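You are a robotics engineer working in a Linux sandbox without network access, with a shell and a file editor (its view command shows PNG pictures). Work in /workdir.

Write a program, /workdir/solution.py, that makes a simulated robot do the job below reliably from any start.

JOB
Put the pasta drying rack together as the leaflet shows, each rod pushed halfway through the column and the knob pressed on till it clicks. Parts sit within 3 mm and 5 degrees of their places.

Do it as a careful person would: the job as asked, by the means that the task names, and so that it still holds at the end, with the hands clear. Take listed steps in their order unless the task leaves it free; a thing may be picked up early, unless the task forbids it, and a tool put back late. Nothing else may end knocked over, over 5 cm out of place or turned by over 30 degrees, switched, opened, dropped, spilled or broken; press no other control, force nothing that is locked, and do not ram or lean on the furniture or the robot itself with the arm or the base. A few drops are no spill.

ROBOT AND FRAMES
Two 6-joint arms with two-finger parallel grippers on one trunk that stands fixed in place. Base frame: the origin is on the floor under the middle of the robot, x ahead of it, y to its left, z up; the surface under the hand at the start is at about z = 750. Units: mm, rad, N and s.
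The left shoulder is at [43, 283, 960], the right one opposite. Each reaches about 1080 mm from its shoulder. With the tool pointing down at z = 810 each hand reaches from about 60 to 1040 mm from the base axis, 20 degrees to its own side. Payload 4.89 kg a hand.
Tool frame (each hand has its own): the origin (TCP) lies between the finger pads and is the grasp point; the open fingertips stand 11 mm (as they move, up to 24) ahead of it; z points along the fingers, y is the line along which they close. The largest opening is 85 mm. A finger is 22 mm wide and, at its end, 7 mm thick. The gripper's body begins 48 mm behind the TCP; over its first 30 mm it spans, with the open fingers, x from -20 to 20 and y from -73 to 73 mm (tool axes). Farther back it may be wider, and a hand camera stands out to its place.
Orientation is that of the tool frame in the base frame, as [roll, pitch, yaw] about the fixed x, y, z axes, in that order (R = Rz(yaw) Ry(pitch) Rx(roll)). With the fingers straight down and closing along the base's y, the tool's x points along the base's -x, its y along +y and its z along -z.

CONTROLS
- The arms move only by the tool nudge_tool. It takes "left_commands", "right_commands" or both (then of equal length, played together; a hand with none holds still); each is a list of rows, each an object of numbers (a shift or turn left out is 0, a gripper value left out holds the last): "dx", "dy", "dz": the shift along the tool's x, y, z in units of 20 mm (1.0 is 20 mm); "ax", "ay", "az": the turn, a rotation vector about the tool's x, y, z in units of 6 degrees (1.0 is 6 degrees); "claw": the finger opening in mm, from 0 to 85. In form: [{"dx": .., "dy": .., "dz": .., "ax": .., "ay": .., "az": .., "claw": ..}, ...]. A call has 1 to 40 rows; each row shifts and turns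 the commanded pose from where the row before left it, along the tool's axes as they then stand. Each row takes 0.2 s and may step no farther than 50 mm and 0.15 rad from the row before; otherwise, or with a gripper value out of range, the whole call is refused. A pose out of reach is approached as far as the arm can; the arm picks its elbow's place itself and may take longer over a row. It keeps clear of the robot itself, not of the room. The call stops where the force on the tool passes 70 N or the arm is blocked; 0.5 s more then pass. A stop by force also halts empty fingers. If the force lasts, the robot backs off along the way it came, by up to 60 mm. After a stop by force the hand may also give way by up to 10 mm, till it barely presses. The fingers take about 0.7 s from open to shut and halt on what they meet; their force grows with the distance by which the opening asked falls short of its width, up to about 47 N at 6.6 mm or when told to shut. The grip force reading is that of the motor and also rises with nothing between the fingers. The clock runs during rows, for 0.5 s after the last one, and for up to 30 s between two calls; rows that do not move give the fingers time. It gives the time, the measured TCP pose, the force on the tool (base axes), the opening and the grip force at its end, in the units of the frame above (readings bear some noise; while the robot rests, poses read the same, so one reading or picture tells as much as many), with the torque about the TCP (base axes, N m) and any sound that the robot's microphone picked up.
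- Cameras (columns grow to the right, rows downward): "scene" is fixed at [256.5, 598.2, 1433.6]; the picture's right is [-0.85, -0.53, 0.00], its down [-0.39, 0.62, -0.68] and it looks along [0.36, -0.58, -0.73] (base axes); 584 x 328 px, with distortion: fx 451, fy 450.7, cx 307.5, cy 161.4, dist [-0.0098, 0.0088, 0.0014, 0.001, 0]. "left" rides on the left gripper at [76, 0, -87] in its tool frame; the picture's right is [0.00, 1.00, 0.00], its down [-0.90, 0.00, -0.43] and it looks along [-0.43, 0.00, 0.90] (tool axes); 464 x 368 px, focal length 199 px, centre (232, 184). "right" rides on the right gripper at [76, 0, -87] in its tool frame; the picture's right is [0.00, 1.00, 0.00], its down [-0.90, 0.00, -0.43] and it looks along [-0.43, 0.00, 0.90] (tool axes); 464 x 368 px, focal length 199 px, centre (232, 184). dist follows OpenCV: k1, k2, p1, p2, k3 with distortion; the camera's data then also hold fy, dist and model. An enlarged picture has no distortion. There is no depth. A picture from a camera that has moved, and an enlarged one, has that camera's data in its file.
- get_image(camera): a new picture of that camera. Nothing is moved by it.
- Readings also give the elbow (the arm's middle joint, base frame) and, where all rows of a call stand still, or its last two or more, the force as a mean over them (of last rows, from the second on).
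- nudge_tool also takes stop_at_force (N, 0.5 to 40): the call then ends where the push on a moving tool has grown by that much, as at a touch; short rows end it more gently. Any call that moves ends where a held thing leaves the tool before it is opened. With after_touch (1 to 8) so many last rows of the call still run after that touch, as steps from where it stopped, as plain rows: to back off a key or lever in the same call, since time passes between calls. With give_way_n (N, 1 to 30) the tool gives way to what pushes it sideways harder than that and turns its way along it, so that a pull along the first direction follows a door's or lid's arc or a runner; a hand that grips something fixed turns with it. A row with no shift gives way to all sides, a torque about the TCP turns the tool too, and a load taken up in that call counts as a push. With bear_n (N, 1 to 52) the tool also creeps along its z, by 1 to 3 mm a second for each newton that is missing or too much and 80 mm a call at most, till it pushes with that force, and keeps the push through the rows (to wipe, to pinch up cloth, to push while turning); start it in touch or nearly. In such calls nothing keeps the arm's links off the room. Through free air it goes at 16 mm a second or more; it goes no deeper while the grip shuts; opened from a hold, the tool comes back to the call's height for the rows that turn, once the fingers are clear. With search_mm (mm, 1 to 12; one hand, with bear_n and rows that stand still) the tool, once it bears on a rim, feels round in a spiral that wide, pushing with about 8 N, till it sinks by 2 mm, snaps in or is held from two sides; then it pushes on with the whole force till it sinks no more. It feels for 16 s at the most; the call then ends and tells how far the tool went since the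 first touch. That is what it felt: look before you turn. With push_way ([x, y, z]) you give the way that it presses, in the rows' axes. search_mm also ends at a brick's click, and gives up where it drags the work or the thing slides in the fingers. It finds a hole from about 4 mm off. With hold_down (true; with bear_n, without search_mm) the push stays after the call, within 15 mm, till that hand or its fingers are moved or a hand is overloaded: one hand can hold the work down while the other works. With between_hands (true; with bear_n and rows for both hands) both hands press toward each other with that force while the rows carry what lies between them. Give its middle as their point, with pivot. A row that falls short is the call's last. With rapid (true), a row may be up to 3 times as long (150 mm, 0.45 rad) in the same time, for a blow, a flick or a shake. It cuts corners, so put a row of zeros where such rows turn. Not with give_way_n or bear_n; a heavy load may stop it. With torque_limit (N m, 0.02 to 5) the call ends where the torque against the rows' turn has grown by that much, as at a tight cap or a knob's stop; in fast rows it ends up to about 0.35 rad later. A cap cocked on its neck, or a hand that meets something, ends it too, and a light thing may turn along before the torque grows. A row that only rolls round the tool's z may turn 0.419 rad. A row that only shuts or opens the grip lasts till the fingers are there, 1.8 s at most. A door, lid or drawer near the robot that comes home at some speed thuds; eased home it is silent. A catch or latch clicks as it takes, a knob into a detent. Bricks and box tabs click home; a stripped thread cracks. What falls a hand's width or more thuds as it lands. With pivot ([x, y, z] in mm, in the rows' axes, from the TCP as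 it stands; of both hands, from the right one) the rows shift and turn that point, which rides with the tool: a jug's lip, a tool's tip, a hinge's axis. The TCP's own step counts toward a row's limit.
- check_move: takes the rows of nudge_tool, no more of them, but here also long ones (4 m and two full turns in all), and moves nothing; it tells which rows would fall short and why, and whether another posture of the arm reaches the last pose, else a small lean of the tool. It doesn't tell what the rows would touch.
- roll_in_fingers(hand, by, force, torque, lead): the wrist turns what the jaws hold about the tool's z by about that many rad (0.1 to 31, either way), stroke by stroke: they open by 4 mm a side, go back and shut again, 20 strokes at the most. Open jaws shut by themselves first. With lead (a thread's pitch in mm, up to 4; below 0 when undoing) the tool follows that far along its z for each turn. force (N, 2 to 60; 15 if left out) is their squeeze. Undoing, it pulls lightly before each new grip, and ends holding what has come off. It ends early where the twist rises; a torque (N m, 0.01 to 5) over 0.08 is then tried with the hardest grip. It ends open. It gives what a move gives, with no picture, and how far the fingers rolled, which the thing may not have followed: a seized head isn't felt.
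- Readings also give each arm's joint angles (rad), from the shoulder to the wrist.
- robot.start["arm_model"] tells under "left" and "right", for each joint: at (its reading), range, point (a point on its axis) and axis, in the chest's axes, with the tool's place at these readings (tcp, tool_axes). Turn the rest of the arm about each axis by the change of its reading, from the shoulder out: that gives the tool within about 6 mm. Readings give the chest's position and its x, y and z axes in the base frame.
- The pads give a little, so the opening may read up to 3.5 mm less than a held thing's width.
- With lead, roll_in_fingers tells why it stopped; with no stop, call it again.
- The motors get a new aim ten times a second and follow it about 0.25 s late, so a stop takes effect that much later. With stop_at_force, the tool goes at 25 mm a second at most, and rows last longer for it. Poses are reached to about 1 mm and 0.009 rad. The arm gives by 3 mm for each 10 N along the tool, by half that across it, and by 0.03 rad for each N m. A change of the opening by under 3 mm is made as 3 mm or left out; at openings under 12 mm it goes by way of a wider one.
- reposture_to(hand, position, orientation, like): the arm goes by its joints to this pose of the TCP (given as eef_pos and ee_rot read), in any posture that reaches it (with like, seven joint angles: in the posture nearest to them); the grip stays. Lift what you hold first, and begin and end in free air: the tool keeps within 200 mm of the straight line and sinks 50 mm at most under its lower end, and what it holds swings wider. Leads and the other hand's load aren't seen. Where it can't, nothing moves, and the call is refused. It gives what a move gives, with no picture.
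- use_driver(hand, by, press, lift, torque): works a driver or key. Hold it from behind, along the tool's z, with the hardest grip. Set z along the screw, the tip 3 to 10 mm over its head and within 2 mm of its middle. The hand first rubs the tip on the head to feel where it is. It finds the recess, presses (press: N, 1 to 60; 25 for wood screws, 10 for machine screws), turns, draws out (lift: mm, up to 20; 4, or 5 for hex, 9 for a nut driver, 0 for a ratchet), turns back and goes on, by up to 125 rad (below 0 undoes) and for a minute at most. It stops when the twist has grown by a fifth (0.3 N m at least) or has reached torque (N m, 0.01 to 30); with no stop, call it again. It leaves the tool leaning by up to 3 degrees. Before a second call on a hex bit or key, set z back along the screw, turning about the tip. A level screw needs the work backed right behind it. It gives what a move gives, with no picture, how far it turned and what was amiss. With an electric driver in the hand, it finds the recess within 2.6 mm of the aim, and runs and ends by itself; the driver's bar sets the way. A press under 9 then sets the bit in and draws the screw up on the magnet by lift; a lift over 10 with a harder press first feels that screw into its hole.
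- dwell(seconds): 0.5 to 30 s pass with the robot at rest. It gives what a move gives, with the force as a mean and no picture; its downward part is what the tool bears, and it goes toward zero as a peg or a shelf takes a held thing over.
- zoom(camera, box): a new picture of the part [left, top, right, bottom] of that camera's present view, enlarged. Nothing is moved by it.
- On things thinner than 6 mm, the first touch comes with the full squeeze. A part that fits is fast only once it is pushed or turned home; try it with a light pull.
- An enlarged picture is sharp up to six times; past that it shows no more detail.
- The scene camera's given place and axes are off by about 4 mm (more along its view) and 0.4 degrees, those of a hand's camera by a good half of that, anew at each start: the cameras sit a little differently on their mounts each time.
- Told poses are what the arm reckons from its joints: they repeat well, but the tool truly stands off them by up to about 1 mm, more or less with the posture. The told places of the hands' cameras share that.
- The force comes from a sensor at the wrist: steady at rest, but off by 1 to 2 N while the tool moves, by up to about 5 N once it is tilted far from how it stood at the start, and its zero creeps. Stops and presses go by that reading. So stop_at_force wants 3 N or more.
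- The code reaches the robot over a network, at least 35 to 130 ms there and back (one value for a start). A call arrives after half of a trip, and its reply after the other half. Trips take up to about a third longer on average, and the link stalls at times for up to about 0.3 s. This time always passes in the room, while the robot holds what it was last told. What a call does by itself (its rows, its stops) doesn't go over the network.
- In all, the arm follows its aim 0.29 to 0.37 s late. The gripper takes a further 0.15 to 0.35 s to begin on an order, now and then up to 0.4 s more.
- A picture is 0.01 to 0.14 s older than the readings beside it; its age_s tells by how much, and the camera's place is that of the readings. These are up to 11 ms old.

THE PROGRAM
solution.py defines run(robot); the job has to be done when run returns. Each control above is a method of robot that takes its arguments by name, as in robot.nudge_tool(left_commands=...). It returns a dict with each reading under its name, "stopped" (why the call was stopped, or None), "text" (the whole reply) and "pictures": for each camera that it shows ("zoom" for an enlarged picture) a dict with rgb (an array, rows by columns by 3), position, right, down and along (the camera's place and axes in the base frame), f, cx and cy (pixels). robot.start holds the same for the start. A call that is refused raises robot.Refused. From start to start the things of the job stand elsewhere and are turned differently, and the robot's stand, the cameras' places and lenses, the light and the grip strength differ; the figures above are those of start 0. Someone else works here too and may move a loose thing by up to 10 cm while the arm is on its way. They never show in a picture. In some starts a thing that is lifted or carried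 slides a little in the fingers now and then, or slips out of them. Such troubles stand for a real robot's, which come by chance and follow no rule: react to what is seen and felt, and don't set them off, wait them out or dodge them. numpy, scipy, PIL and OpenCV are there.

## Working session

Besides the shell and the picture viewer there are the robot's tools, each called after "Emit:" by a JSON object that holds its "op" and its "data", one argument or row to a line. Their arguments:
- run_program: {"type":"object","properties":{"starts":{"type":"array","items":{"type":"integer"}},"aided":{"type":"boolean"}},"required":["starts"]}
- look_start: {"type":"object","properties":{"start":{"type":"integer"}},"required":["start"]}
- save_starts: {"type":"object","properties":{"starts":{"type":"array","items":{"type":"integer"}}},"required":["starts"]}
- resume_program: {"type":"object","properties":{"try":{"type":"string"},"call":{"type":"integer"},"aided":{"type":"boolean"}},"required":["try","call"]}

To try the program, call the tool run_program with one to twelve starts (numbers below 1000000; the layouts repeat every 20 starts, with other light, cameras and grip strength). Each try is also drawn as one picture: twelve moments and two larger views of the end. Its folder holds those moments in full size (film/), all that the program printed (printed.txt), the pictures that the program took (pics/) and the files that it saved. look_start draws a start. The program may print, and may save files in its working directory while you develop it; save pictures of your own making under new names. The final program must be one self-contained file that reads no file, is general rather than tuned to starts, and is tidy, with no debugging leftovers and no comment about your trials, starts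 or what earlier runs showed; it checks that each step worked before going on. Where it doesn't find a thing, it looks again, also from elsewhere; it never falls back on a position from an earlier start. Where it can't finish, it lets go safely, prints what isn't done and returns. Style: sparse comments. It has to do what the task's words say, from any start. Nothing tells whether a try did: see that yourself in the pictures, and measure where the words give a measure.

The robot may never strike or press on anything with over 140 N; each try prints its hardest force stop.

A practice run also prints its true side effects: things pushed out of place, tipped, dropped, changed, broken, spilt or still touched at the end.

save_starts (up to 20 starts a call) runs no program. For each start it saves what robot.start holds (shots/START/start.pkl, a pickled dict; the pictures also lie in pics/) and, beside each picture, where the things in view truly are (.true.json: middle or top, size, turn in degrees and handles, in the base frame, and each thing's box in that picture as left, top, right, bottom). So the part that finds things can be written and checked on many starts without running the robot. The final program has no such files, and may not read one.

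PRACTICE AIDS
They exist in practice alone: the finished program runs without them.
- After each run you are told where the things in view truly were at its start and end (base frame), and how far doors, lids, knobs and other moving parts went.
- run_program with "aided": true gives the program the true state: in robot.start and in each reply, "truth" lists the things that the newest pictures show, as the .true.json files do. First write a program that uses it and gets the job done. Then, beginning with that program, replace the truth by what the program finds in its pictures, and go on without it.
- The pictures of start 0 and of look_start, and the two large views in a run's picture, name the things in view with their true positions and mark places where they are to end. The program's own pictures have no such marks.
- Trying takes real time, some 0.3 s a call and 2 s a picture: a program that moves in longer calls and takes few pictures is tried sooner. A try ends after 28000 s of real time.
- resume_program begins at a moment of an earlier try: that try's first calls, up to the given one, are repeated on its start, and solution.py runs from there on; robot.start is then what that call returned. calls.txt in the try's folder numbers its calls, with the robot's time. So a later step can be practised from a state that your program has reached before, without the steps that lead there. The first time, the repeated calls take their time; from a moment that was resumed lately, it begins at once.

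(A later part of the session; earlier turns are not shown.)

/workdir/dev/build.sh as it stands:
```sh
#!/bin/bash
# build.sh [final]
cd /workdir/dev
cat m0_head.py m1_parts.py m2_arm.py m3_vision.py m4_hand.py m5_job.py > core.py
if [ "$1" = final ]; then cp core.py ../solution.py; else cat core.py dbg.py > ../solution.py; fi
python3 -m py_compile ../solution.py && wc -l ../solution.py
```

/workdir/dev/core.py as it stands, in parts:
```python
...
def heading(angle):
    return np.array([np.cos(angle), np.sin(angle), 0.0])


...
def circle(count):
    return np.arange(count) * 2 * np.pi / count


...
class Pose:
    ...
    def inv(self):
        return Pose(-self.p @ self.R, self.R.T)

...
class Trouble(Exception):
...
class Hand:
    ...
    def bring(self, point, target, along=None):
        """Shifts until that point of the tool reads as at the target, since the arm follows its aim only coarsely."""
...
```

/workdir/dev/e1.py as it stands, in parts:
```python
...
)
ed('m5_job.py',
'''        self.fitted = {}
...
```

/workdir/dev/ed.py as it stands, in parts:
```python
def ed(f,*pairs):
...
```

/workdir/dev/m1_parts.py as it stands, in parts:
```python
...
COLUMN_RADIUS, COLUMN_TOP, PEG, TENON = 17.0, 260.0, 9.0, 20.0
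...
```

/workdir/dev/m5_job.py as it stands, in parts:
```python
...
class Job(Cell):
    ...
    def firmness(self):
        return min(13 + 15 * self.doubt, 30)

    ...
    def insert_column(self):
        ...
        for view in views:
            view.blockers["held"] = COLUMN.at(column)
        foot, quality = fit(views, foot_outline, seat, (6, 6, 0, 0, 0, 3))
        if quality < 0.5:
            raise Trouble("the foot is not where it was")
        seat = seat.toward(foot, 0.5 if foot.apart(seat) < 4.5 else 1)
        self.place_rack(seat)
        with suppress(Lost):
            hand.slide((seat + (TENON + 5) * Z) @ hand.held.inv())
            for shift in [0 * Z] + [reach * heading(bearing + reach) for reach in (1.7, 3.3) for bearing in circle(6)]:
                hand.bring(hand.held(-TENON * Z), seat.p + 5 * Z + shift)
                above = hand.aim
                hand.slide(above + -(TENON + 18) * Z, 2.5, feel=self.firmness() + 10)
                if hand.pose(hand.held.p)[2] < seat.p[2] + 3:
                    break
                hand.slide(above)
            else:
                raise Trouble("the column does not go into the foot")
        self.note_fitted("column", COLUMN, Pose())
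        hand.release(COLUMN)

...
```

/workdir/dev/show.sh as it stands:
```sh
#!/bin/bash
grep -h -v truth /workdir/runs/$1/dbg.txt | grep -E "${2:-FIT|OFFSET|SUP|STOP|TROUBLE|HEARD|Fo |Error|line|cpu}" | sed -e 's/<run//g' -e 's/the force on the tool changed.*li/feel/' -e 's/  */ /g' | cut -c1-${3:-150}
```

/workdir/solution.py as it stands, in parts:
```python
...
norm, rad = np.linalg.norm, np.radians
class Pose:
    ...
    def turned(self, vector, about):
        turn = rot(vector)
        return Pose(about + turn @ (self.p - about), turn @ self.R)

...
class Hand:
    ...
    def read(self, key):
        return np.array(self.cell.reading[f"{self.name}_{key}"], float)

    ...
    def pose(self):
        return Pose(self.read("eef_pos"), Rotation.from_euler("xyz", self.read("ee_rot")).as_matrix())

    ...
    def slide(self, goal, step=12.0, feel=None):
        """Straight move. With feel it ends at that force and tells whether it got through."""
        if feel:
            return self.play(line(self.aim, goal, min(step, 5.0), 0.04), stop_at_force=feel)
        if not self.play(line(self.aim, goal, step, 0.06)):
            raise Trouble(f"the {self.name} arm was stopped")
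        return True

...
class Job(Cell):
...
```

```bash
cd /workdir/dev; ./show.sh 017_start7 'insert_column|stand_column|seated' 190 | head -80; cat m2_arm.py
```

```text
 FIT 4 study_column<locate<insert_column shaft q=0.79 d [-1. 2.4 3.4 -0.3 -0. 0. ] at [540.2 403.1 782. ] z [0.999, -0.039, -0.0]
 FIT 5 study_column<locate<insert_column shaft q=0.64 d [-0.8 2.4 13.5 -0.3 0. -0. ] at [800.2 392.9 782.2] z [-0.999, 0.039, -0.0]
 FIT 6 study_column<locate<insert_column column q=0.93 d [-0. 0. -0. -0. -0. -0.4] at [540.2 403.1 782. ] z [0.999, -0.039, -0.0]
 FIT 7 study_column<locate<insert_column column q=0.30 d [ 0. -0. 0. 0. 0. 1.3] at [800.2 392.9 782.2] z [-0.999, 0.039, -0.0]
 FIT 8 take<insert_column<stand_column column q=0.93 d [-0.4 -0.2 0.1 -0. 0.2 0. ] at [539.8 402.9 782.4] z [0.999, -0.039, -0.004]
 SUP take<insert_column<stand_column column q=0.94
19 t=37 L slide<take<insert_column n=4 [652.1, 399.0, 821.1] F [2.0, 2.2, 2.2] w 52.3 
20 t=40 L slide<take<insert_column n=10 [632.1, 399.6, 787.3] F [1.9, 2.0, 2.0] w 52.3 
21 t=42 L claw<take<insert_column n=3 [631.9, 399.5, 787.6] F [-1.3, 1.8, 7.4] w 33.1 
22 t=44 L slide<take<insert_column n=9 [632.2, 400.1, 841.5] F [1.6, 1.6, -0.2] w 33.1 
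23 t=53 L travel<insert_column<stand_column n=37 [632.9, 125.3, 922.0] F [3.6, 0.8, 1.1] w 33.1 
24 t=58 R travel<peer<insert_column n=21 [734.5, -35.9, 958.0] F [1.1, -1.6, -2.0] w 85.0 
 FIT 9 measure_held<insert_column<stand_column column q=0.65 d [-0.7 0.4 -0.3 1.2 1.1 0. ] at [631.7 124.8 828.8] z [-0.035, -0.071, 0.997]
 FIT 10 measure_held<insert_column<stand_column column q=0.20 d [ 0.1 -0.1 -0.5 -0.4 -0.2 -0.1] at [615.7 101.9 842.9] z [0.267, 0.394, 0.88]
 FIT 11 measure_held<insert_column<stand_column column q=0.22 d [ 0.1 0. -0.2 0.2 -0.5 0.1] at [621.9 110.9 822.2] z [0.161, 0.24, 0.958]
 FIT 12 measure_held<insert_column<stand_column column q=0.19 d [ 0.3 -0.1 0.5 -0.2 0. -0.2] at [624.8 116.1 824.3] z [0.096, 0.093, 0.991]
 FIT 13 measure_held<insert_column<stand_column column q=0.67 d [ 0.3 -0.1 -0.3 0.2 0.3 0.1] at [631.6 124.8 828.7] z [-0.033, -0.076, 0.997]
 FIT 14 measure_held<insert_column<stand_column column q=0.66 d [ 0.4 -0. 0.2 0.1 -0.2 0.2] at [631.7 124.9 828.8] z [-0.033, -0.077, 0.997]
 FIT 15 measure_held<insert_column<stand_column column q=0.19 d [-1. -0.1 -0.3 0.8 -0.3 -0. ] at [632.5 126.1 829.2] z [-0.128, -0.208, 0.97]
 FIT 16 measure_held<insert_column<stand_column column q=0.12 d [-0.5 -0.1 -1.4 -0.5 -0.9 0.1] at [662.8 165. 869.8] z [-0.383, -0.536, 0.752]
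 FIT 17 insert_column<stand_column<attempt foot q=1.00 d [ 0.8 0.3 -0. -0. 0. 0.1] at [629.4 120. 774. ] z [-0.0, -0.0, 1.0]
27 t=61 L slide<insert_column<stand_column n=5 [633.5, 127.7, 892.3] F [3.7, 0.7, 0.4] w 33.1 
28 t=63 L slide<bring<insert_column n=3 [634.7, 126.6, 891.4] F [3.6, 0.8, 0.7] w 33.1 
29 t=66 L slide<insert_column<stand_column n=18 [634.3, 127.0, 870.4] F [3.7, 1.0, 2.6] w 33.1 STOP stopped in row 14 (left hand): the force on the tool changed by as much as was asked; the 
30 t=68 L slide<insert_column<stand_column n=4 [634.4, 126.6, 890.1] F [3.5, 0.6, 0.0] w 33.1 
31 t=69 L slide<bring<insert_column n=3 [634.4, 128.6, 891.3] F [3.7, 0.4, -0.1] w 33.1 
32 t=72 L slide<insert_column<stand_column n=18 [634.5, 127.9, 870.2] F [3.4, 0.2, 3.7] w 33.1 STOP stopped in row 14 (left hand): the force on the tool changed by as much as was asked; the 
33 t=74 L slide<insert_column<stand_column n=4 [634.3, 127.8, 891.5] F [3.3, 0.8, -0.2] w 33.1 
34 t=75 L slide<bring<insert_column n=3 [633.4, 128.0, 892.1] F [3.9, 0.7, 0.1] w 33.1 
35 t=76 L slide<bring<insert_column n=3 [633.0, 126.8, 891.7] F [3.7, 1.2, 0.1] w 33.1 
36 t=80 L slide<insert_column<stand_column n=18 [633.0, 127.5, 870.0] F [3.8, 0.5, 2.8] w 33.1 STOP stopped in row 14 (left hand): the force on the tool changed by as much as was asked; the 
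37 t=81 L slide<insert_column<stand_column n=4 [632.8, 127.0, 891.6] F [3.3, 0.9, 0.3] w 33.1 
38 t=82 L slide<bring<insert_column n=3 [632.6, 126.2, 891.4] F [3.5, 0.7, 0.4] w 33.1 
39 t=84 L slide<bring<insert_column n=3 [632.6, 126.2, 891.5] F [3.5, 0.9, 0.4] w 33.1 
40 t=87 L slide<insert_column<stand_column n=18 [633.5, 126.4, 869.9] F [3.7, 1.1, 2.2] w 33.1 STOP stopped in row 14 (left hand): the force on the tool changed by as much as was asked; the 
41 t=89 L slide<insert_column<stand_column n=4 [633.5, 125.6, 892.1] F [3.6, 0.8, 0.3] w 33.1 
42 t=90 L slide<bring<insert_column n=3 [634.4, 125.4, 891.7] F [3.3, 0.7, 0.6] w 33.1 
43 t=93 L slide<insert_column<stand_column n=18 [633.6, 126.3, 870.2] F [3.4, 1.0, 3.0] w 33.1 STOP stopped in row 14 (left hand): the force on the tool changed by as much as was asked; the 
44 t=95 L slide<insert_column<stand_column n=4 [633.6, 125.6, 890.9] F [3.5, 1.1, 0.4] w 33.1 
45 t=96 L slide<bring<insert_column n=3 [635.8, 126.1, 891.7] F [3.5, 0.5, 0.4] w 33.1 
46 t=100 L slide<insert_column<stand_column n=18 [635.6, 126.5, 870.2] F [2.9, 0.6, 2.7] w 33.1 STOP stopped in row 14 (left hand): the force on the tool changed by as much as was asked; the
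47 t=101 L slide<insert_column<stand_column n=4 [636.0, 126.2, 892.1] F [3.9, 0.7, 0.4] w 33.1 
48 t=102 L slide<bring<insert_column n=3 [636.2, 127.1, 891.6] F [3.8, 0.6, 0.3] w 33.1 
49 t=104 L slide<bring<insert_column n=3 [635.4, 128.1, 891.4] F [3.7, 0.5, 0.6] w 33.1 
50 t=107 L slide<insert_column<stand_column n=18 [635.2, 127.5, 870.2] F [3.4, 0.2, 2.9] w 33.1 STOP stopped in row 14 (left hand): the force on the tool changed by as much as was asked; the
51 t=108 L slide<insert_column<stand_column n=4 [635.1, 128.1, 891.2] F [3.4, 0.7, 0.2] w 33.1 
52 t=110 L slide<bring<insert_column n=3 [633.0, 126.3, 892.0] F [3.7, 0.9, -0.1] w 33.1 
53 t=111 L slide<bring<insert_column n=3 [631.0, 126.6, 891.4] F [3.7, 1.0, 0.4] w 33.1 
54 t=113 L slide<insert_column<stand_column n=18 [631.7, 127.2, 889.9] F [3.6, 0.3, 2.8] w 33.1 STOP stopped in row 5 (left hand): feel 
55 t=114 L slide<insert_column<stand_column n=3 [631.6, 127.2, 891.9] F [3.5, 0.5, 0.4] w 33.1 
56 t=115 L slide<bring<insert_column n=3 [632.3, 123.8, 891.0] F [3.6, 1.1, 0.3] w 33.1 
57 t=117 L slide<bring<insert_column n=3 [633.3, 124.4, 891.5] F [3.4, 0.7, 0.5] w 33.1 
58 t=118 L slide<insert_column<stand_column n=18 [634.0, 124.8, 890.0] F [3.4, 0.8, 3.0] w 33.1 STOP stopped in row 6 (left hand): feel 
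59 t=120 L slide<insert_column<stand_column n=3 [633.8, 124.0, 891.9] F [3.8, 0.7, 0.2] w 33.1 
60 t=121 L slide<bring<insert_column n=3 [635.6, 123.8, 891.5] F [3.5, 1.0, 0.7] w 33.1 
61 t=123 L slide<insert_column<stand_column n=18 [635.6, 124.3, 889.9] F [3.2, 0.7, 3.0] w 33.1 STOP stopped in row 6 (left hand): feel 
62 t=124 L slide<insert_column<stand_column n=3 [635.6, 124.3, 890.7] F [3.6, 0.7, 0.7] w 33.1 
63 t=125 L slide<bring<insert_column n=3 [637.1, 127.4, 891.5] F [3.0, 0.7, 0.0] w 33.1 
64 t=129 L slide<insert_column<stand_column n=18 [636.4, 127.1, 867.0] F [3.0, 1.2, 3.5] w 33.1 STOP stopped in row 15 (left hand): the force on the tool changed by as much as was asked; the
65 t=131 L claw<release<insert_column n=3 [636.4, 127.1, 867.1] F [3.6, 1.0, 2.5] w 51.9 
66 t=133 L slide<release<insert_column n=7 [663.0, 174.4, 892.3] F [3.2, 0.6, 1.9] w 51.9 
 FIT 18 seated<inspect<stand_column column q=0.75 d [-1.5 -2. -0.4 -0.2 -0. -1.6] at [632.2 120.3 773.6] z [-0.002, -0.003, 1.0]
69 t=141 R travel<park<stand_column n=19 [478.9, -479.3, 1079.4] F [0.7, 0.4, 0.1] w 85.0 
 FIT 173 seated<inspect<fit_knob knob q=0.91 d [ 1.7 -3.1 -1.8 -0.9 0.5 -0. ] at [ 633.2 123.4 1051.2] z [-0.017, -0.006, 1.0]


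# ---------------------------------------------------------------- arms

UPPER, FORE, WRIST_SIDE, WRIST_OUT, TOOL = 425.0, 392.0, 134.0, 100.0, 242.0
DOWN = frame(-Z, -X)


class Trouble(Exception):
    pass


class Lost(Trouble):
    """A part has left the fingers."""


class Cramped(Trouble):
    """There is no room or reach for a move."""


class Solid:
    berth = 12.0


class Box(Solid):
    def __init__(self, pose, half):
        self.into, self.half = pose.inv(), np.asarray(half, float)

    def distance(self, points):
        over = np.moveaxis(np.abs(self.into(points)) - self.half, -1, 0).copy()
        return norm(np.maximum(over, 0), axis=0) + np.minimum(over.max(0), 0)


class Capsule(Solid):
    def __init__(self, ends, radius):
        self.ends, self.radius = ends, radius

    def distance(self, points):
        points, way = points - self.ends[0], self.ends[1] - self.ends[0]
        aside = points - np.clip(points @ way / (way @ way), 0, 1)[..., None] * way
        return np.sqrt(aside ** 2 @ np.ones(3)) - self.radius


class Balls(Solid):
    def __init__(self, centres, radii):
        self.centres, self.radii = centres.reshape(-1, 3), np.broadcast_to(radii, centres.shape[:-1]).ravel()

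    def distance(self, points):
        return (cdist(points.reshape(-1, 3), self.centres) - self.radii).min(1).reshape(points.shape[:-1])


def beads(a, b, radius, count):
    return np.c_[np.linspace(a, b, count), np.full(count, radius)]


def fingertip(opening):
    return np.sqrt(57.0 ** 2 - (opening / 2 - 6) ** 2) - 33


def gripper_balls(opening):
    y, tip = opening / 2, fingertip(opening)
    half = [(x, y + 4, tip - d, 5.5) for x in (-6, 6) for d in (5, 12)]
    half += [(0, y + 7, tip - 24, 11), (0, y + 10, tip - 38, 14), (0, y + 20, tip - 52, 17),
             (0, y / 2 + 38, tip / 2 - 60, 17), (0, 52, -70, 17), (0, 22, -66, 21), (0, 22, -90, 22)]
    half = np.array(half, float)
    middle = [(0, 0, -64, 19), (83, 0, -101, 23), (55, 0, -116, 11)]
    return np.vstack([half, half * [1, -1, 1, 1], middle, beads([0, 0, -130], [0, 0, -260], 45, 6)])


class Arm:
    """Kinematics of one arm, with the elbow up and the wrist unflipped."""

    def __init__(self, name, start):
        model = start["arm_model"][name]
        self.side = 1 if name == "right" else -1
        self.base = np.array(start["chest position"]) + model["point"][0]
        self.low, self.high = (np.delete(model["range"], 2, axis=0) + [0.08, -0.08]).T
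        self.low[2], self.low[4], self.high[4] = 0.3, 0.25, 2.75

    def forward(self, q):
        q = np.atleast_2d(q)
        turn = self.side * q[:, 0]
        out = np.c_[np.cos(turn), np.sin(turn), 0 * turn]
        inward = self.side * np.cross(Z, out)

        def pitched(angle):
            return np.sin(angle)[:, None] * out + np.cos(angle)[:, None] * Z

        pitch = q[:, 1] + q[:, 2] - q[:, 3] + np.pi / 2
        link = pitched(pitch)
        elbow = self.base + UPPER * pitched(q[:, 1])
        wrist = elbow + FORE * pitched(q[:, 1] + q[:, 2])
        knuckle = wrist + WRIST_SIDE * inward
        z = np.sin(q[:, 4:5]) * pitched(pitch + np.pi / 2) + np.cos(q[:, 4:5]) * inward
        x = -np.cos(q[:, 5:]) * link - self.side * np.sin(q[:, 5:]) * np.cross(z, link)
        limbs = [(self.base + 138 * inward, elbow + 138 * inward, 66, 7), (elbow, wrist, 52, 8),
                 (wrist - 15 * inward, knuckle, 46, 4), (knuckle - 20 * link, knuckle + 60 * link, 46, 3)]
        centres = np.concatenate([np.linspace(a, b, n, axis=1) for a, b, _, n in limbs], axis=1)
        radii = np.concatenate([np.full(n, r) for _, _, r, n in limbs])
        return knuckle + WRIST_OUT * link + TOOL * z, np.stack([x, np.cross(z, x), z], axis=2), centres, radii

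    def poses(self, q):
        return [Pose(p, R) for p, R in zip(*self.forward(q)[:2])]

    def solve(self, pose):
        d = pose.p - TOOL * pose.z - self.base
        if norm(d[:2]) < WRIST_SIDE + 60:
            return None
        turn = azimuth(d) - np.arcsin(self.side * WRIST_SIDE / norm(d[:2]))
        out, inward = heading(turn), self.side * heading(turn + np.pi / 2)
        pitch = np.arctan2(pose.z @ out, pose.z[2]) - np.pi / 2
        link = np.sin(pitch) * out + np.cos(pitch) * Z
        r, h = (d - WRIST_OUT * link) @ out, (d - WRIST_OUT * link)[2]
        bend = (r * r + h * h - UPPER ** 2 - FORE ** 2) / (2 * UPPER * FORE)
        if abs(bend) >= 1:
            return None
        q3 = np.arccos(bend)
        q2 = np.arctan2(r, h) - np.arctan2(FORE * np.sin(q3), UPPER + FORE * bend)
        q = np.array([self.side * turn, q2, q3, wrap(q2 + q3 + np.pi / 2 - pitch - 1.8) + 1.8,
                      between(pose.z, inward), self.side * np.arctan2(link @ pose.y, -link @ pose.x)])
        return q if self.allows(q) else None

    def allows(self, q):
        return bool(np.all((q > self.low) & (q < self.high)))

    def solve_all(self, poses):
        path = []
        for pose in poses:
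            q = self.solve(pose)
            if q is None or (path and np.abs(q - path[-1]).max() > 1.0):
                return None
            path.append(q)

    def balls(self, q, carried):
        p, R, centres, radii = self.forward(q)
        hand = p[:, None] + np.einsum("nij,kj->nki", R, carried[:, :3])
        return np.concatenate([centres, hand], axis=1), np.r_[radii, carried[:, 3]]

    @staticmethod
    def strain(q):
        q = np.atleast_2d(q)
        worst = (np.maximum(0.9 - q[:, 2], 0) + np.maximum(q[:, 2] - 2.5, 0)
                 + np.maximum(np.abs(q[:, 4] - 1.45) - 0.9, 0) + np.maximum(np.abs(q[:, 5]) - 2.6, 0))
        return float(worst.max())


def line(a, b, step, turn=0.12):
    count = int(np.ceil(max(norm(b.p - a.p) / step, norm(rotvec(b.R @ a.R.T)) / turn, 1e-6)))
    return [a.toward(b, (i + 1) / count) for i in range(count)]


def as_rows(start, poses):
    rows = []
    for pose in poses:
        step = start.inv() @ pose
        values = np.r_[step.p / 20, np.degrees(rotvec(step.R)) / 6]
        rows.append(dict(zip(("dx", "dy", "dz", "ax", "ay", "az"), map(float, values))))
        start = pose
    return rows
```

```bash
cd /workdir/dev; grep -n truth ../runs/017_start0/dbg.txt | sed -n 6,16p | cut -c1-250; sed -n 25,33p ../runs/017_start0/calls.txt | cut -c1-200; ls ../runs/017_start0 | grep -v fit
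```

```text
24:    truth [('foot', 634, 83, 762, -14, 0), ('lumn', 599, 316, 783, -86, 90), ('knob', 490, 252, 774, 173, 0)]
26:    truth [('foot', 634, 83, 762, -14, 0), ('lumn', 599, 316, 783, -86, 90), ('knob', 490, 252, 774, 173, 0)]
28:    truth [('foot', 634, 83, 762, -14, 0), ('lumn', 599, 316, 783, -86, 90), ('knob', 490, 252, 774, 173, 0)]
36:    truth [('foot', 634, 83, 762, -14, 0), ('lumn', 599, 316, 783, -86, 90), ('knob', 490, 252, 774, 173, 0)]
45:    truth [('foot', 634, 83, 762, -14, 0), ('lumn', 635, 82, 954, 165, 0), ('knob', 490, 252, 774, 173, 0)]
46:    truth [('foot', 634, 83, 762, -14, 0), ('lumn', 635, 82, 954, 165, 0), ('knob', 490, 252, 774, 173, 0)]
86:    truth [('foot', 635, 84, 762, -14, 0), ('lumn', 635, 84, 898, 164, 0), ('knob', 490, 252, 774, 173, 0)]
91:    truth [('foot', 635, 84, 762, -14, 0), ('lumn', 635, 84, 898, 164, 0), ('knob', 490, 252, 774, 173, 0)]
93:    truth [('foot', 635, 84, 762, -14, 0), ('lumn', 635, 84, 898, 164, 0), ('knob', 490, 252, 774, 173, 0)]
95:    truth [('foot', 635, 84, 762, -14, 0), ('lumn', 635, 84, 898, 164, 0), ('knob', 490, 252, 774, 173, 0)]
98:    truth [('foot', 635, 84, 762, -14, 0), ('lumn', 635, 84, 898, 164, 0), ('knob', 490, 252, 774, 173, 0)]
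25 59.0 s get_image
26 59.1 s get_image
27 62.3 s nudge_tool
28 63.6 s nudge_tool
29 65.0 s nudge_tool
30 67.4 s nudge_tool
31 68.7 s nudge_tool
32 70.1 s nudge_tool
33 72.4 s nudge_tool
calls.txt
dbg.txt
film
film.png
log.pkl
pics
printed.txt
solution.py
```

```bash
cd /workdir/dev; cat > tC.py <<'EOF'

def _run(robot):
    job = Job(robot); h = job.left
    above = h.aim; axis = np.array([635., 84, 774])
    for yaw, dx, dy in ((0,0,0),(-1.5,0,0),(1.5,0,0),(0,0,0),(-3,0,0),(3,0,0),(-1.5,1.2,0),(-1.5,-1.2,0),(-1.5,0,1.2),(-1.5,0,-1.2)):
        a = above.turned(Z*rad(yaw), axis) + np.array([dx,dy,0])
        h.slide(a)
        h.slide(a + -38*Z, 2.5, feel=23)
        print(yaw, dx, dy, h.pose.p, h.read('ft_force'), h.read('moment'))
        h.slide(a)
EOF
./build.sh; cat tC.py >> ../solution.py
```

```text
1874 ../solution.py
```

Emit:
{"op": "resume_program", "data": {
  "try": "017_start0",
  "call": 29
}}

```text
start 0: the program ran to its end; ended at 65 s after 0 calls; force stops 0; side effects: drier column is still touched; picture: runs/018_start0/film.png
truly, at the start (base frame, mm): pasta rack foot middle [634.0, 83.0, 762.0], turned -14.0 degrees; rack column middle [599.0, 316.0, 783.0], turned -86.0 degrees; drying rod middle [576.0, -80.0, 775.0], turned 1.0 degrees; drying rod middle [576.0, -120.0, 775.0], turned 1.0 degrees; drying rod middle [577.0, -160.0, 775.0], turned 1.0 degrees; drying rod middle [577.0, -200.0, 775.0], turned 1.0 degrees; drying rod middle [577.0, -240.0, 775.0], turned 1.0 degrees; drying rod middle [578.0, -280.0, 775.0], turned 1.0 degrees; rack knob middle [490.0, 252.0, 774.0], turned 173.0 degrees; rod board middle [577.0, -181.0, 763.0], turned -89.0 degrees; column board middle [599.0, 332.0, 762.0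], turned -86.0 degrees; pasta rack leaflet middle [901.0, -40.0, 883.0], turned -87.0 degrees
truly, at the end (base frame, mm): pasta rack foot middle [634.0, 83.0, 762.0], turned -14.0 degrees; rack column middle [635.0, 84.0, 923.0], turned 163.0 degrees; drying rod middle [576.0, -80.0, 775.0], turned 1.0 degrees; drying rod middle [576.0, -120.0, 775.0], turned 1.0 degrees; drying rod middle [577.0, -160.0, 775.0], turned 1.0 degrees; drying rod middle [577.0, -200.0, 775.0], turned 1.0 degrees; rack knob middle [490.0, 252.0, 774.0], turned 173.0 degrees; column board middle [599.0, 333.0, 762.0], turned -86.0 degrees; pasta rack leaflet middle [901.0, -40.0, 883.0], turned -87.0 degrees; rod board middle [577.0, -181.0, 763.0], turned -89.0 degrees
CRASH KeyError('left')
```

```bash
cd /workdir/dev; sed -i 's/    job = Job(robot); h = job.left/    robot.start["pictures"].update(left=None, right=None)\n    job = Job(robot); h = job.left/' tC.py; ./build.sh; cat tC.py >> ../solution.py; tail -12 ../solution.py
```

```text
1874 ../solution.py
    _pk.dump(dict(pics=spy.pics, fits=_S.get('fits'), moves=_S.get('moves'), spots=_S.get('spots')), open('log.pkl', 'wb'))

def _run(robot):
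    robot.start["pictures"].update(left=None, right=None)
    job = Job(robot); h = job.left
    above = h.aim; axis = np.array([635., 84, 774])
    for yaw, dx, dy in ((0,0,0),(-1.5,0,0),(1.5,0,0),(0,0,0),(-3,0,0),(3,0,0),(-1.5,1.2,0),(-1.5,-1.2,0),(-1.5,0,1.2),(-1.5,0,-1.2)):
        a = above.turned(Z*rad(yaw), axis) + np.array([dx,dy,0])
        h.slide(a)
        h.slide(a + -38*Z, 2.5, feel=23)
        print(yaw, dx, dy, h.pose.p, h.read('ft_force'), h.read('moment'))
        h.slide(a)
```

Emit:
{"op": "resume_program", "data": {
  "try": "017_start0",
  "call": 29
}}

```text
start 0: the program ran to its end; ended at 119 s after 30 calls; force stops 0; side effects: drier column is still touched; picture: runs/019_start0/film.png
truly, at the start (base frame, mm): pasta rack foot middle [634.0, 83.0, 762.0], turned -14.0 degrees; rack column middle [599.0, 316.0, 783.0], turned -86.0 degrees; drying rod middle [576.0, -80.0, 775.0], turned 1.0 degrees; drying rod middle [576.0, -120.0, 775.0], turned 1.0 degrees; drying rod middle [577.0, -160.0, 775.0], turned 1.0 degrees; drying rod middle [577.0, -200.0, 775.0], turned 1.0 degrees; drying rod middle [577.0, -240.0, 775.0], turned 1.0 degrees; drying rod middle [578.0, -280.0, 775.0], turned 1.0 degrees; rack knob middle [490.0, 252.0, 774.0], turned 173.0 degrees; rod board middle [577.0, -181.0, 763.0], turned -89.0 degrees; column board middle [599.0, 332.0, 762.0], turned -86.0 degrees; pasta rack leaflet middle [901.0, -40.0, 883.0], turned -87.0 degrees
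truly, at the end (base frame, mm): pasta rack foot middle [634.0, 83.0, 762.0], turned -14.0 degrees; rack column middle [635.0, 82.0, 923.0], turned 162.0 degrees; drying rod middle [576.0, -80.0, 775.0], turned 1.0 degrees; drying rod middle [576.0, -120.0, 775.0], turned 1.0 degrees; drying rod middle [577.0, -160.0, 775.0], turned 1.0 degrees; drying rod middle [577.0, -200.0, 775.0], turned 1.0 degrees; drying rod middle [577.0, -240.0, 775.0], turned 1.0 degrees; drying rod middle [578.0, -280.0, 775.0], turned 1.0 degrees; rack knob middle [490.0, 252.0, 774.0], turned 173.0 degrees; column board middle [599.0, 333.0, 762.0], turned -86.0 degrees; pasta rack leaflet middle [901.0, -40.0, 883.0], turned -87.0 degrees; rod board middle [577.0, -181.0, 763.0], turned -89.0 degrees
0 0 0 [635.5  88.1 883.8] [-2.5 -1.2  0.5] [ 0.  -0.2  0.4]
-1.5 0 0 [635.3  87.8 884.1] [-3.6 -1.4  0.6] [-0.1  0.   0.4]
1.5 0 0 [634.9  87.6 866.4] [-2.9 -1.2  1.3] [ 0.  -0.2  0.3]
0 0 0 [635.2  88.  883.5] [-3.  -1.5  0.8] [-0.1 -0.1  0.4]
-3 0 0 [635.7  87.9 884.7] [-3.8 -0.9  1.6] [-0.  -0.1  0.3]
3 0 0 [634.7  88.4 866.2] [-2.7 -1.   0.8] [ 0.  -0.2  0.3]
-1.5 1.2 0 [636.1  88.2 884. ] [-2.5 -0.9  0.6] [ 0.  -0.1  0.3]
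-1.5 -1.2 0 [634.9  88.1 884.2] [-2.3 -1.7  1.5] [-0.  -0.1  0.3]
-1.5 0 1.2 [635.   88.6 883.9] [-3.  -2.7  1. ] [-0.2 -0.1  0.4]
-1.5 0 -1.2 [635.6  88.1 883.8] [-2.5 -1.2  1.2] [ 0.1 -0.1  0.3]
```

```bash
cd /workdir/dev; cat > /tmp/e.py <<'EOF'
import sys; sys.path.insert(0,'/workdir/dev')
from ed import ed
ed('m5_job.py', ('''            hand.slide((seat + (TENON + 5) * Z) @ hand.held.inv())
''', '''            else:
                raise Trouble("the column does not go into the foot")'''), '''            for shift, twist in product([0 * Z] + [3 * heading(bearing) for bearing in circle(6)], rad([0, 2.2, -2.2])):
                above = seat.turned(Z * twist, seat.p) + (shift + (TENON + 6) * Z)
                hand.slide(above @ hand.held.inv())
                hand.bring(hand.held(-TENON * Z), above(-TENON * Z))
                hand.haven = hand.aim
                hand.slide(hand.aim + -(TENON + 18) * Z, 2.5, feel=self.firmness() + 10)
                if hand.pose(hand.held.p)[2] < seat.p[2] + TENON / 2:
                    break
                hand.slide(hand.haven)
''')
EOF
cat ed.py; python3 /tmp/e.py; grep -n -A16 'for shift, twist' m5_job.py; ./show.sh 017_start2 'TROUBLE|measure_held|measure_rod' 170 | grep -B9 shifted;  ./show.sh 017_start7 'TROUBLE|measure_held|measure_rod' 170 | grep -B9 shifted
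```

```text
def ed(f,*pairs):
    s=open('/workdir/dev/'+f).read()
    for a,b in zip(pairs[::2],pairs[1::2]):
        if isinstance(a,tuple):
            i=s.index(a[0]);j=s.index(a[1],i) if a[1] else len(s);s=s[:i]+b+s[j:]
        else:
            assert s.count(a)==1,(s.count(a),a);s=s.replace(a,b)
    open('/workdir/dev/'+f,'w').write(s)
388:            for shift, twist in product([0 * Z] + [3 * heading(bearing) for bearing in circle(6)], rad([0, 2.2, -2.2])):
389-                above = seat.turned(Z * twist, seat.p) + (shift + (TENON + 6) * Z)
390-                hand.slide(above @ hand.held.inv())
391-                hand.bring(hand.held(-TENON * Z), above(-TENON * Z))
392-                hand.haven = hand.aim
393-                hand.slide(hand.aim + -(TENON + 18) * Z, 2.5, feel=self.firmness() + 10)
394-                if hand.pose(hand.held.p)[2] < seat.p[2] + TENON / 2:
395-                    break
396-                hand.slide(hand.haven)
397-            else:
398-                raise Trouble("the column does not go into the foot")
399-        self.note_fitted("column", COLUMN, Pose())
400-        hand.release(COLUMN)
401-
402-    def stand_column(self):
403-        def seated(hand):
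404-            view = hand.zoom([self.rack.p, self.rack(COLUMN_TOP * Z)], 30)
 TROUBLE ('the rod has slipped out of the fingers',) check_grip<travel<insert_rod
 FIT 112 measure_held<measure_rod<insert_rod q=0.48 d [ 0.4 0. -1.5 0. 0.5 0. ] at [ 831.6 -211.4 1006.9] z [-0.662, 0.749, -0.006]
 FIT 113 measure_held<measure_rod<insert_rod q=0.49 d [ 0.5 0.2 -0.3 -0. 0.4 0. ] at [ 817.7 -236.7 1053.1] z [-0.76, 0.437, 0.482]
 FIT 114 measure_held<measure_rod<insert_rod q=0.35 d [-0.1 0.7 -0. -0. 0.2 0. ] at [ 818.5 -216. 1025.2] z [-0.751, 0.592, 0.291]
 FIT 115 measure_held<measure_rod<insert_rod q=0.48 d [ 0.5 0.1 -4.3 -0. 1.7 0. ] at [ 827.3 -212.8 1014.4] z [-0.693, 0.718, 0.07]
 FIT 116 measure_held<measure_rod<insert_rod q=0.52 d [ 0.4 0. -2.2 0. 0.7 0. ] at [ 831.3 -211.5 1007.4] z [-0.664, 0.747, -0.001]
 FIT 117 measure_held<measure_rod<insert_rod q=0.28 d [-1.9 0.1 -0.3 0. 0.9 0. ] at [ 828.5 -201.9 998.1] z [-0.506, 0.814, -0.285]
 FIT 118 measure_held<measure_rod<insert_rod q=0.30 d [ 0.6 -0.3 -1. -0. 0.1 -0. ] at [ 838.3 -194.8 976.5] z [-0.419, 0.816, -0.399]
 FIT 119 measure_held<measure_rod<insert_rod q=0.39 d [-0. 0.2 0.7 0. 0.5 0. ] at [ 847.3 -203.7 976.2] z [-0.292, 0.792, -0.536]
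 TROUBLE ('a part has shifted in the fingers',) measure_held<measure_rod<insert_rod
 FIT 124 measure_held<measure_rod<insert_rod q=0.43 d [ 0.3 -0. -1.6 0. 0.4 0. ] at [ 830.3 -212. 1007. ] z [-0.662, 0.749, -0.013]
 FIT 125 measure_held<measure_rod<insert_rod q=0.33 d [ 0.6 -0. -0.9 -0. 0.3 0. ] at [ 817.7 -245.4 1060.6] z [-0.755, 0.359, 0.548]
 FIT 126 measure_held<measure_rod<insert_rod q=0.48 d [-0.4 0.9 0.3 -0. 0.1 0. ] at [ 815.6 -216.6 1025.6] z [-0.762, 0.554, 0.335]
 FIT 127 measure_held<measure_rod<insert_rod q=0.26 d [0.1 0.4 0.3 0. 0.3 0. ] at [ 821.5 -206.5 1007.8] z [-0.723, 0.676, 0.146]
 FIT 128 measure_held<measure_rod<insert_rod q=0.43 d [ 0.5 -0. -3.4 0. 0.9 0. ] at [ 830.6 -211.7 1006.3] z [-0.661, 0.75, -0.017]
 FIT 129 measure_held<measure_rod<insert_rod q=0.36 d [-0.6 0.1 -0.2 0. 0.4 0. ] at [ 830.2 -213. 1004.3] z [-0.52, 0.812, -0.265]
 FIT 130 measure_held<measure_rod<insert_rod q=0.39 d [-0.4 -0.2 0.4 -0. 0. -0. ] at [ 834.1 -197.1 982.7] z [-0.444, 0.817, -0.368]
 FIT 131 measure_held<measure_rod<insert_rod q=0.54 d [-0. 0.2 0.7 0. 0.6 0. ] at [ 846. -204.8 977.3] z [-0.292, 0.794, -0.533]
 TROUBLE ('a part has shifted in the fingers',) measure_held<measure_rod<insert_rod
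 SUP measure_rod<insert_rod<thread_rod rod q=1.00
 FIT 70 measure_held<measure_rod<insert_rod q=0.30 d [-0.1 0.3 0.1 0. 0.3 0. ] at [642. -77.2 929.5] z [-0.064, 0.998, 0.009]
 FIT 71 measure_held<measure_rod<insert_rod q=0.43 d [-0.2 0. -0.5 0. -0.3 -0. ] at [643.3 -87.9 979.7] z [-0.057, 0.831, 0.553]
 FIT 72 measure_held<measure_rod<insert_rod q=0.39 d [-0.8 -0. 1.2 0. 0.3 0. ] at [642.5 -80.1 964.9] z [-0.062, 0.938, 0.341]
 FIT 73 measure_held<measure_rod<insert_rod q=0.43 d [-0. 0.2 -0.2 0. 0.5 0. ] at [641.9 -77.6 950.6] z [-0.064, 0.98, 0.187]
 FIT 74 measure_held<measure_rod<insert_rod q=0.47 d [ 0.4 0.2 -0.2 0. 0.4 -0. ] at [641.7 -66.1 935.3] z [-0.064, 0.997, -0.031]
 FIT 75 measure_held<measure_rod<insert_rod q=0.52 d [ 2.3 -0.1 2.6 0. 2.2 0. ] at [643. -79.8 904.3] z [-0.06, 0.954, -0.295]
 FIT 76 measure_held<measure_rod<insert_rod q=0.42 d [1.1 0.1 1.6 0. 1. 0. ] at [641.4 -67.8 901.1] z [-0.054, 0.874, -0.483]
 FIT 77 measure_held<measure_rod<insert_rod q=0.42 d [ 0.4 0.2 -0.5 0. 1. 0. ] at [641.5 -72.7 886. ] z [-0.049, 0.809, -0.585]
 TROUBLE ('a part has shifted in the fingers',) measure_held<measure_rod<insert_rod
```

```bash
cd /workdir/dev; cat fits.py rp.py h5.py; grep -n -B14 'FIT 112 ' ../runs/017_start2/dbg.txt | cut -c1-220;  grep -n -B12 'FIT 70 ' ../runs/017_start7/dbg.txt | cut -c1-220; python3 - <<'EOF'
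from PIL import Image
import numpy as np
ims=[Image.open(f'/workdir/runs/{r}/fit{n:03d}.jpg').resize((696,552)) for r,n in (('017_start2',112),('017_start2',124),('017_start7',70),('017_start7',74))]
Image.fromarray(np.vstack([np.hstack(ims[:2]),np.hstack(ims[2:])])).save('/workdir/pics/m.png')
EOF
```

```text
import sys,glob
from PIL import Image
# fits.py run n n n ... [run n n ...] -> tiles
T=[]
for a in sys.argv[1:]:
    if '_' in a: d=sorted(glob.glob('/workdir/runs/'+a+'*'))[0];continue
    r=a.split('-')
    for n in range(int(r[0]),int(r[-1])+1):
        im=Image.open(d+'/fit%03d.jpg'%n);T+=[im.crop((x,0,x+464,368)) for x in range(0,im.width,464)]
c=min(4,len(T));W=Image.new('RGB',(464*c,368*((len(T)+c-1)//c)))
for k,t in enumerate(T): W.paste(t,(k%c*464,k//c*368))
W.save('/workdir/pics/m.png')
from mock import *
import glob,re,ast
def load(run):
    return pickle.load(open(sorted(glob.glob('/workdir/runs/'+run))[0]+'/log.pkl','rb'))
def views_of(L,f):
    o=[]
    for v in f['views']:
        p=L['pics'][v['id']];pic=dict(rgb=cv2.imdecode(p['png'],1),f=p['f'],cx=p['cx'],cy=p['cy'])
        T=Pose(*v['tool']);o.append(View(pic,T,T.inv()@Pose(*v['camera']),v['opening'],{i:Balls(*b) for i,b in enumerate(v['blockers'])}))
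    return o
def truth_before(run,n):
    t=None
    for l in open(sorted(glob.glob('/workdir/runs/'+run))[0]+'/dbg.txt'):
        if l.strip().startswith('truth'): t=ast.literal_eval(l.strip()[6:])
        if l.strip().startswith('FIT %d '%n): return t
from rp import *
from multiprocessing import Pool
class H: pass
class J(Job):
    def __init__(s): pass
    def put_back(s): pass
def one(a):
    run,i=a;L=load(run);f0=L['fits'][i-1];f=L['fits'][i];wide,close=views_of(L,f);h=H();h.pose=wide.tool;h.look=lambda:wide;h.part=ROD
    h.held=Pose([-52,0,42],frame(ROD_LEAN[2],-Z))
    try: J().measure_rod(h,close);e=''
    except Trouble: e='TROUBLE'
    P=h.pose@h.held;old=Pose(*f['got']);qt,qc=support([wide],rod_tail,P),support([close],rod_outline,P);d=old.inv()(P(150*Z))-150*Z
    if norm(d[:2])>.8 or abs(d[2])>2.5 or qt<.7 or qc<.65 or e: return '%s %d tail %.2f close %.2f pitch %.1f %s %s'%(run,f['n'],qt,qc,np.degrees(np.arcsin(h.held.z[2])),d,e)
A=[]
for d in sorted(glob.glob('/workdir/runs/01[3-5]*')):
    r=d.split('/')[-1];L=load(r)
    A+=[(r,i) for i,f in enumerate(L['fits']) if f['where'].startswith('measure_held<insert_rod') and len(f['views'])==2]
with Pool() as P:
    for r in P.map(one,A):
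        if r: print(r)
404-  SUP take<fetch_rod<insert_rod rod q=0.78
405-246 t=565 R slide<take<fetch_rod n=4 [871.5, -397.8, 811.8] F [-0.3, -0.8, 1.7] w 28.5   
406-247 t=568 R slide<take<fetch_rod n=10 [866.7, -379.8, 777.2] F [0.0, -0.6, 1.3] w 28.5   
407-248 t=570 R claw<take<fetch_rod n=3 [866.7, -379.9, 777.3] F [-0.5, -0.7, 1.5] w 9.6   
408-249 t=573 R slide<take<fetch_rod n=9 [866.5, -379.6, 832.2] F [-0.5, -0.1, 0.5] w 9.6   
409-250 t=575 L travel<steady<with_pinch n=6 [667.1, -38.3, 1093.0] F [-0.2, -2.4, -0.6] w 50.4   
410-    truth [('foot', 698, -68, 762, 58, 0), ('lumn', 698, -67, 898, -123, 0), (' rod', 698, -67, 913, -18, 15), (' rod', 697, -67, 933, 12, 15), (' rod', 698, -67, 953, 42, 15), (' rod', 698, -67, 973, 73, 15), (' rod
411-  FIT 111 steady<with_pinch<insert_rod column q=0.72 d [-0.5 -0.7 -0.4  0.  -0.  -0. ] at [696.9 -67.1 773.6] z [0.0, 0.0, 1.0]
412-252 t=577 L slide<steady<with_pinch n=5 [680.0, -50.3, 1067.0] F [0.3, -2.3, -0.4] w 50.4   
413-253 t=579 L slide<steady<with_pinch n=8 [692.0, -61.7, 1043.1] F [-0.3, -2.4, 0.0] w 50.4   
414-254 t=581 L claw<steady<with_pinch n=3 [692.0, -61.7, 1043.1] F [0.0, -2.6, -0.1] w 33.3   
415-255 t=587 R travel<insert_rod<thread_rod n=17 [871.4, -272.9, 1026.7] F [-0.2, -1.0, 1.3] w 9.6   
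416-    truth [('foot', 698, -68, 762, 58, 0), ('lumn', 698, -67, 899, -123, 0), (' rod', 698, -67, 913, -19, 15), (' rod', 697, -67, 933, 12, 15), (' rod', 698, -67, 953, 42, 15), (' rod', 698, -67, 973, 73, 15), (' rod
417-    truth [('foot', 698, -68, 762, 58, 0), ('lumn', 698, -67, 899, -123, 0), (' rod', 698, -67, 913, -19, 15), (' rod', 697, -67, 933, 12, 15), (' rod', 698, -67, 953, 42, 15), (' rod', 698, -67, 973, 73, 15), (' rod
418:  FIT 112 measure_held<measure_rod<insert_rod  q=0.48 d [ 0.4  0.  -1.5  0.   0.5  0. ] at [ 831.6 -211.4 1006.9] z [-0.662, 0.749, -0.006]
269-172 t=375 R claw<approach<take n=3 [656.5, -230.2, 1096.9] F [0.0, 0.5, -0.1] w 28.5   
270-173 t=380 R travel<approach<take n=26 [611.7, -115.2, 838.9] F [-0.2, 0.1, 0.6] w 28.5   
271-    truth [('foot', 631, 120, 762, -40, 0), ('lumn', 632, 120, 899, 140, 0), (' rod', 631, 120, 913, 64, 15)]
272-  FIT 69 take<fetch_rod<insert_rod rod q=0.97 d [-0.2 -0.3  0.2 -0.   0.   0. ] at [ 705.9 -127.2  775.5] z [-0.992, 0.128, 0.001]
273-  SUP take<fetch_rod<insert_rod rod q=0.96
274-175 t=382 R slide<take<fetch_rod n=4 [620.5, -116.9, 821.5] F [-0.2, 0.4, 0.4] w 28.5   
275-176 t=385 R slide<take<fetch_rod n=10 [640.8, -119.0, 786.9] F [-0.3, 0.4, 0.7] w 28.5   
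276-177 t=387 R claw<take<fetch_rod n=3 [640.8, -119.1, 786.9] F [-0.6, 0.4, 0.6] w 9.8   
277-178 t=389 R slide<take<fetch_rod n=9 [640.4, -119.4, 842.1] F [0.3, 0.6, 0.1] w 9.8   
278-179 t=398 R travel<insert_rod<thread_rod n=30 [646.8, -143.5, 938.8] F [0.8, -0.5, -1.3] w 9.8   
279-    truth [('foot', 631, 120, 762, -40, 0), ('lumn', 632, 120, 899, 140, 0), (' rod', 631, 120, 913, 64, 15), (' rod', 643, -82, 904, 93, 23)]
280-    truth [('foot', 631, 120, 762, -40, 0), ('lumn', 632, 120, 899, 140, 0), (' rod', 631, 120, 913, 64, 15), (' rod', 643, -82, 904, 93, 23)]
281:  FIT 70 measure_held<measure_rod<insert_rod  q=0.30 d [-0.1  0.3  0.1  0.   0.3  0. ] at [642.  -77.2 929.5] z [-0.064, 0.998, 0.009]
```

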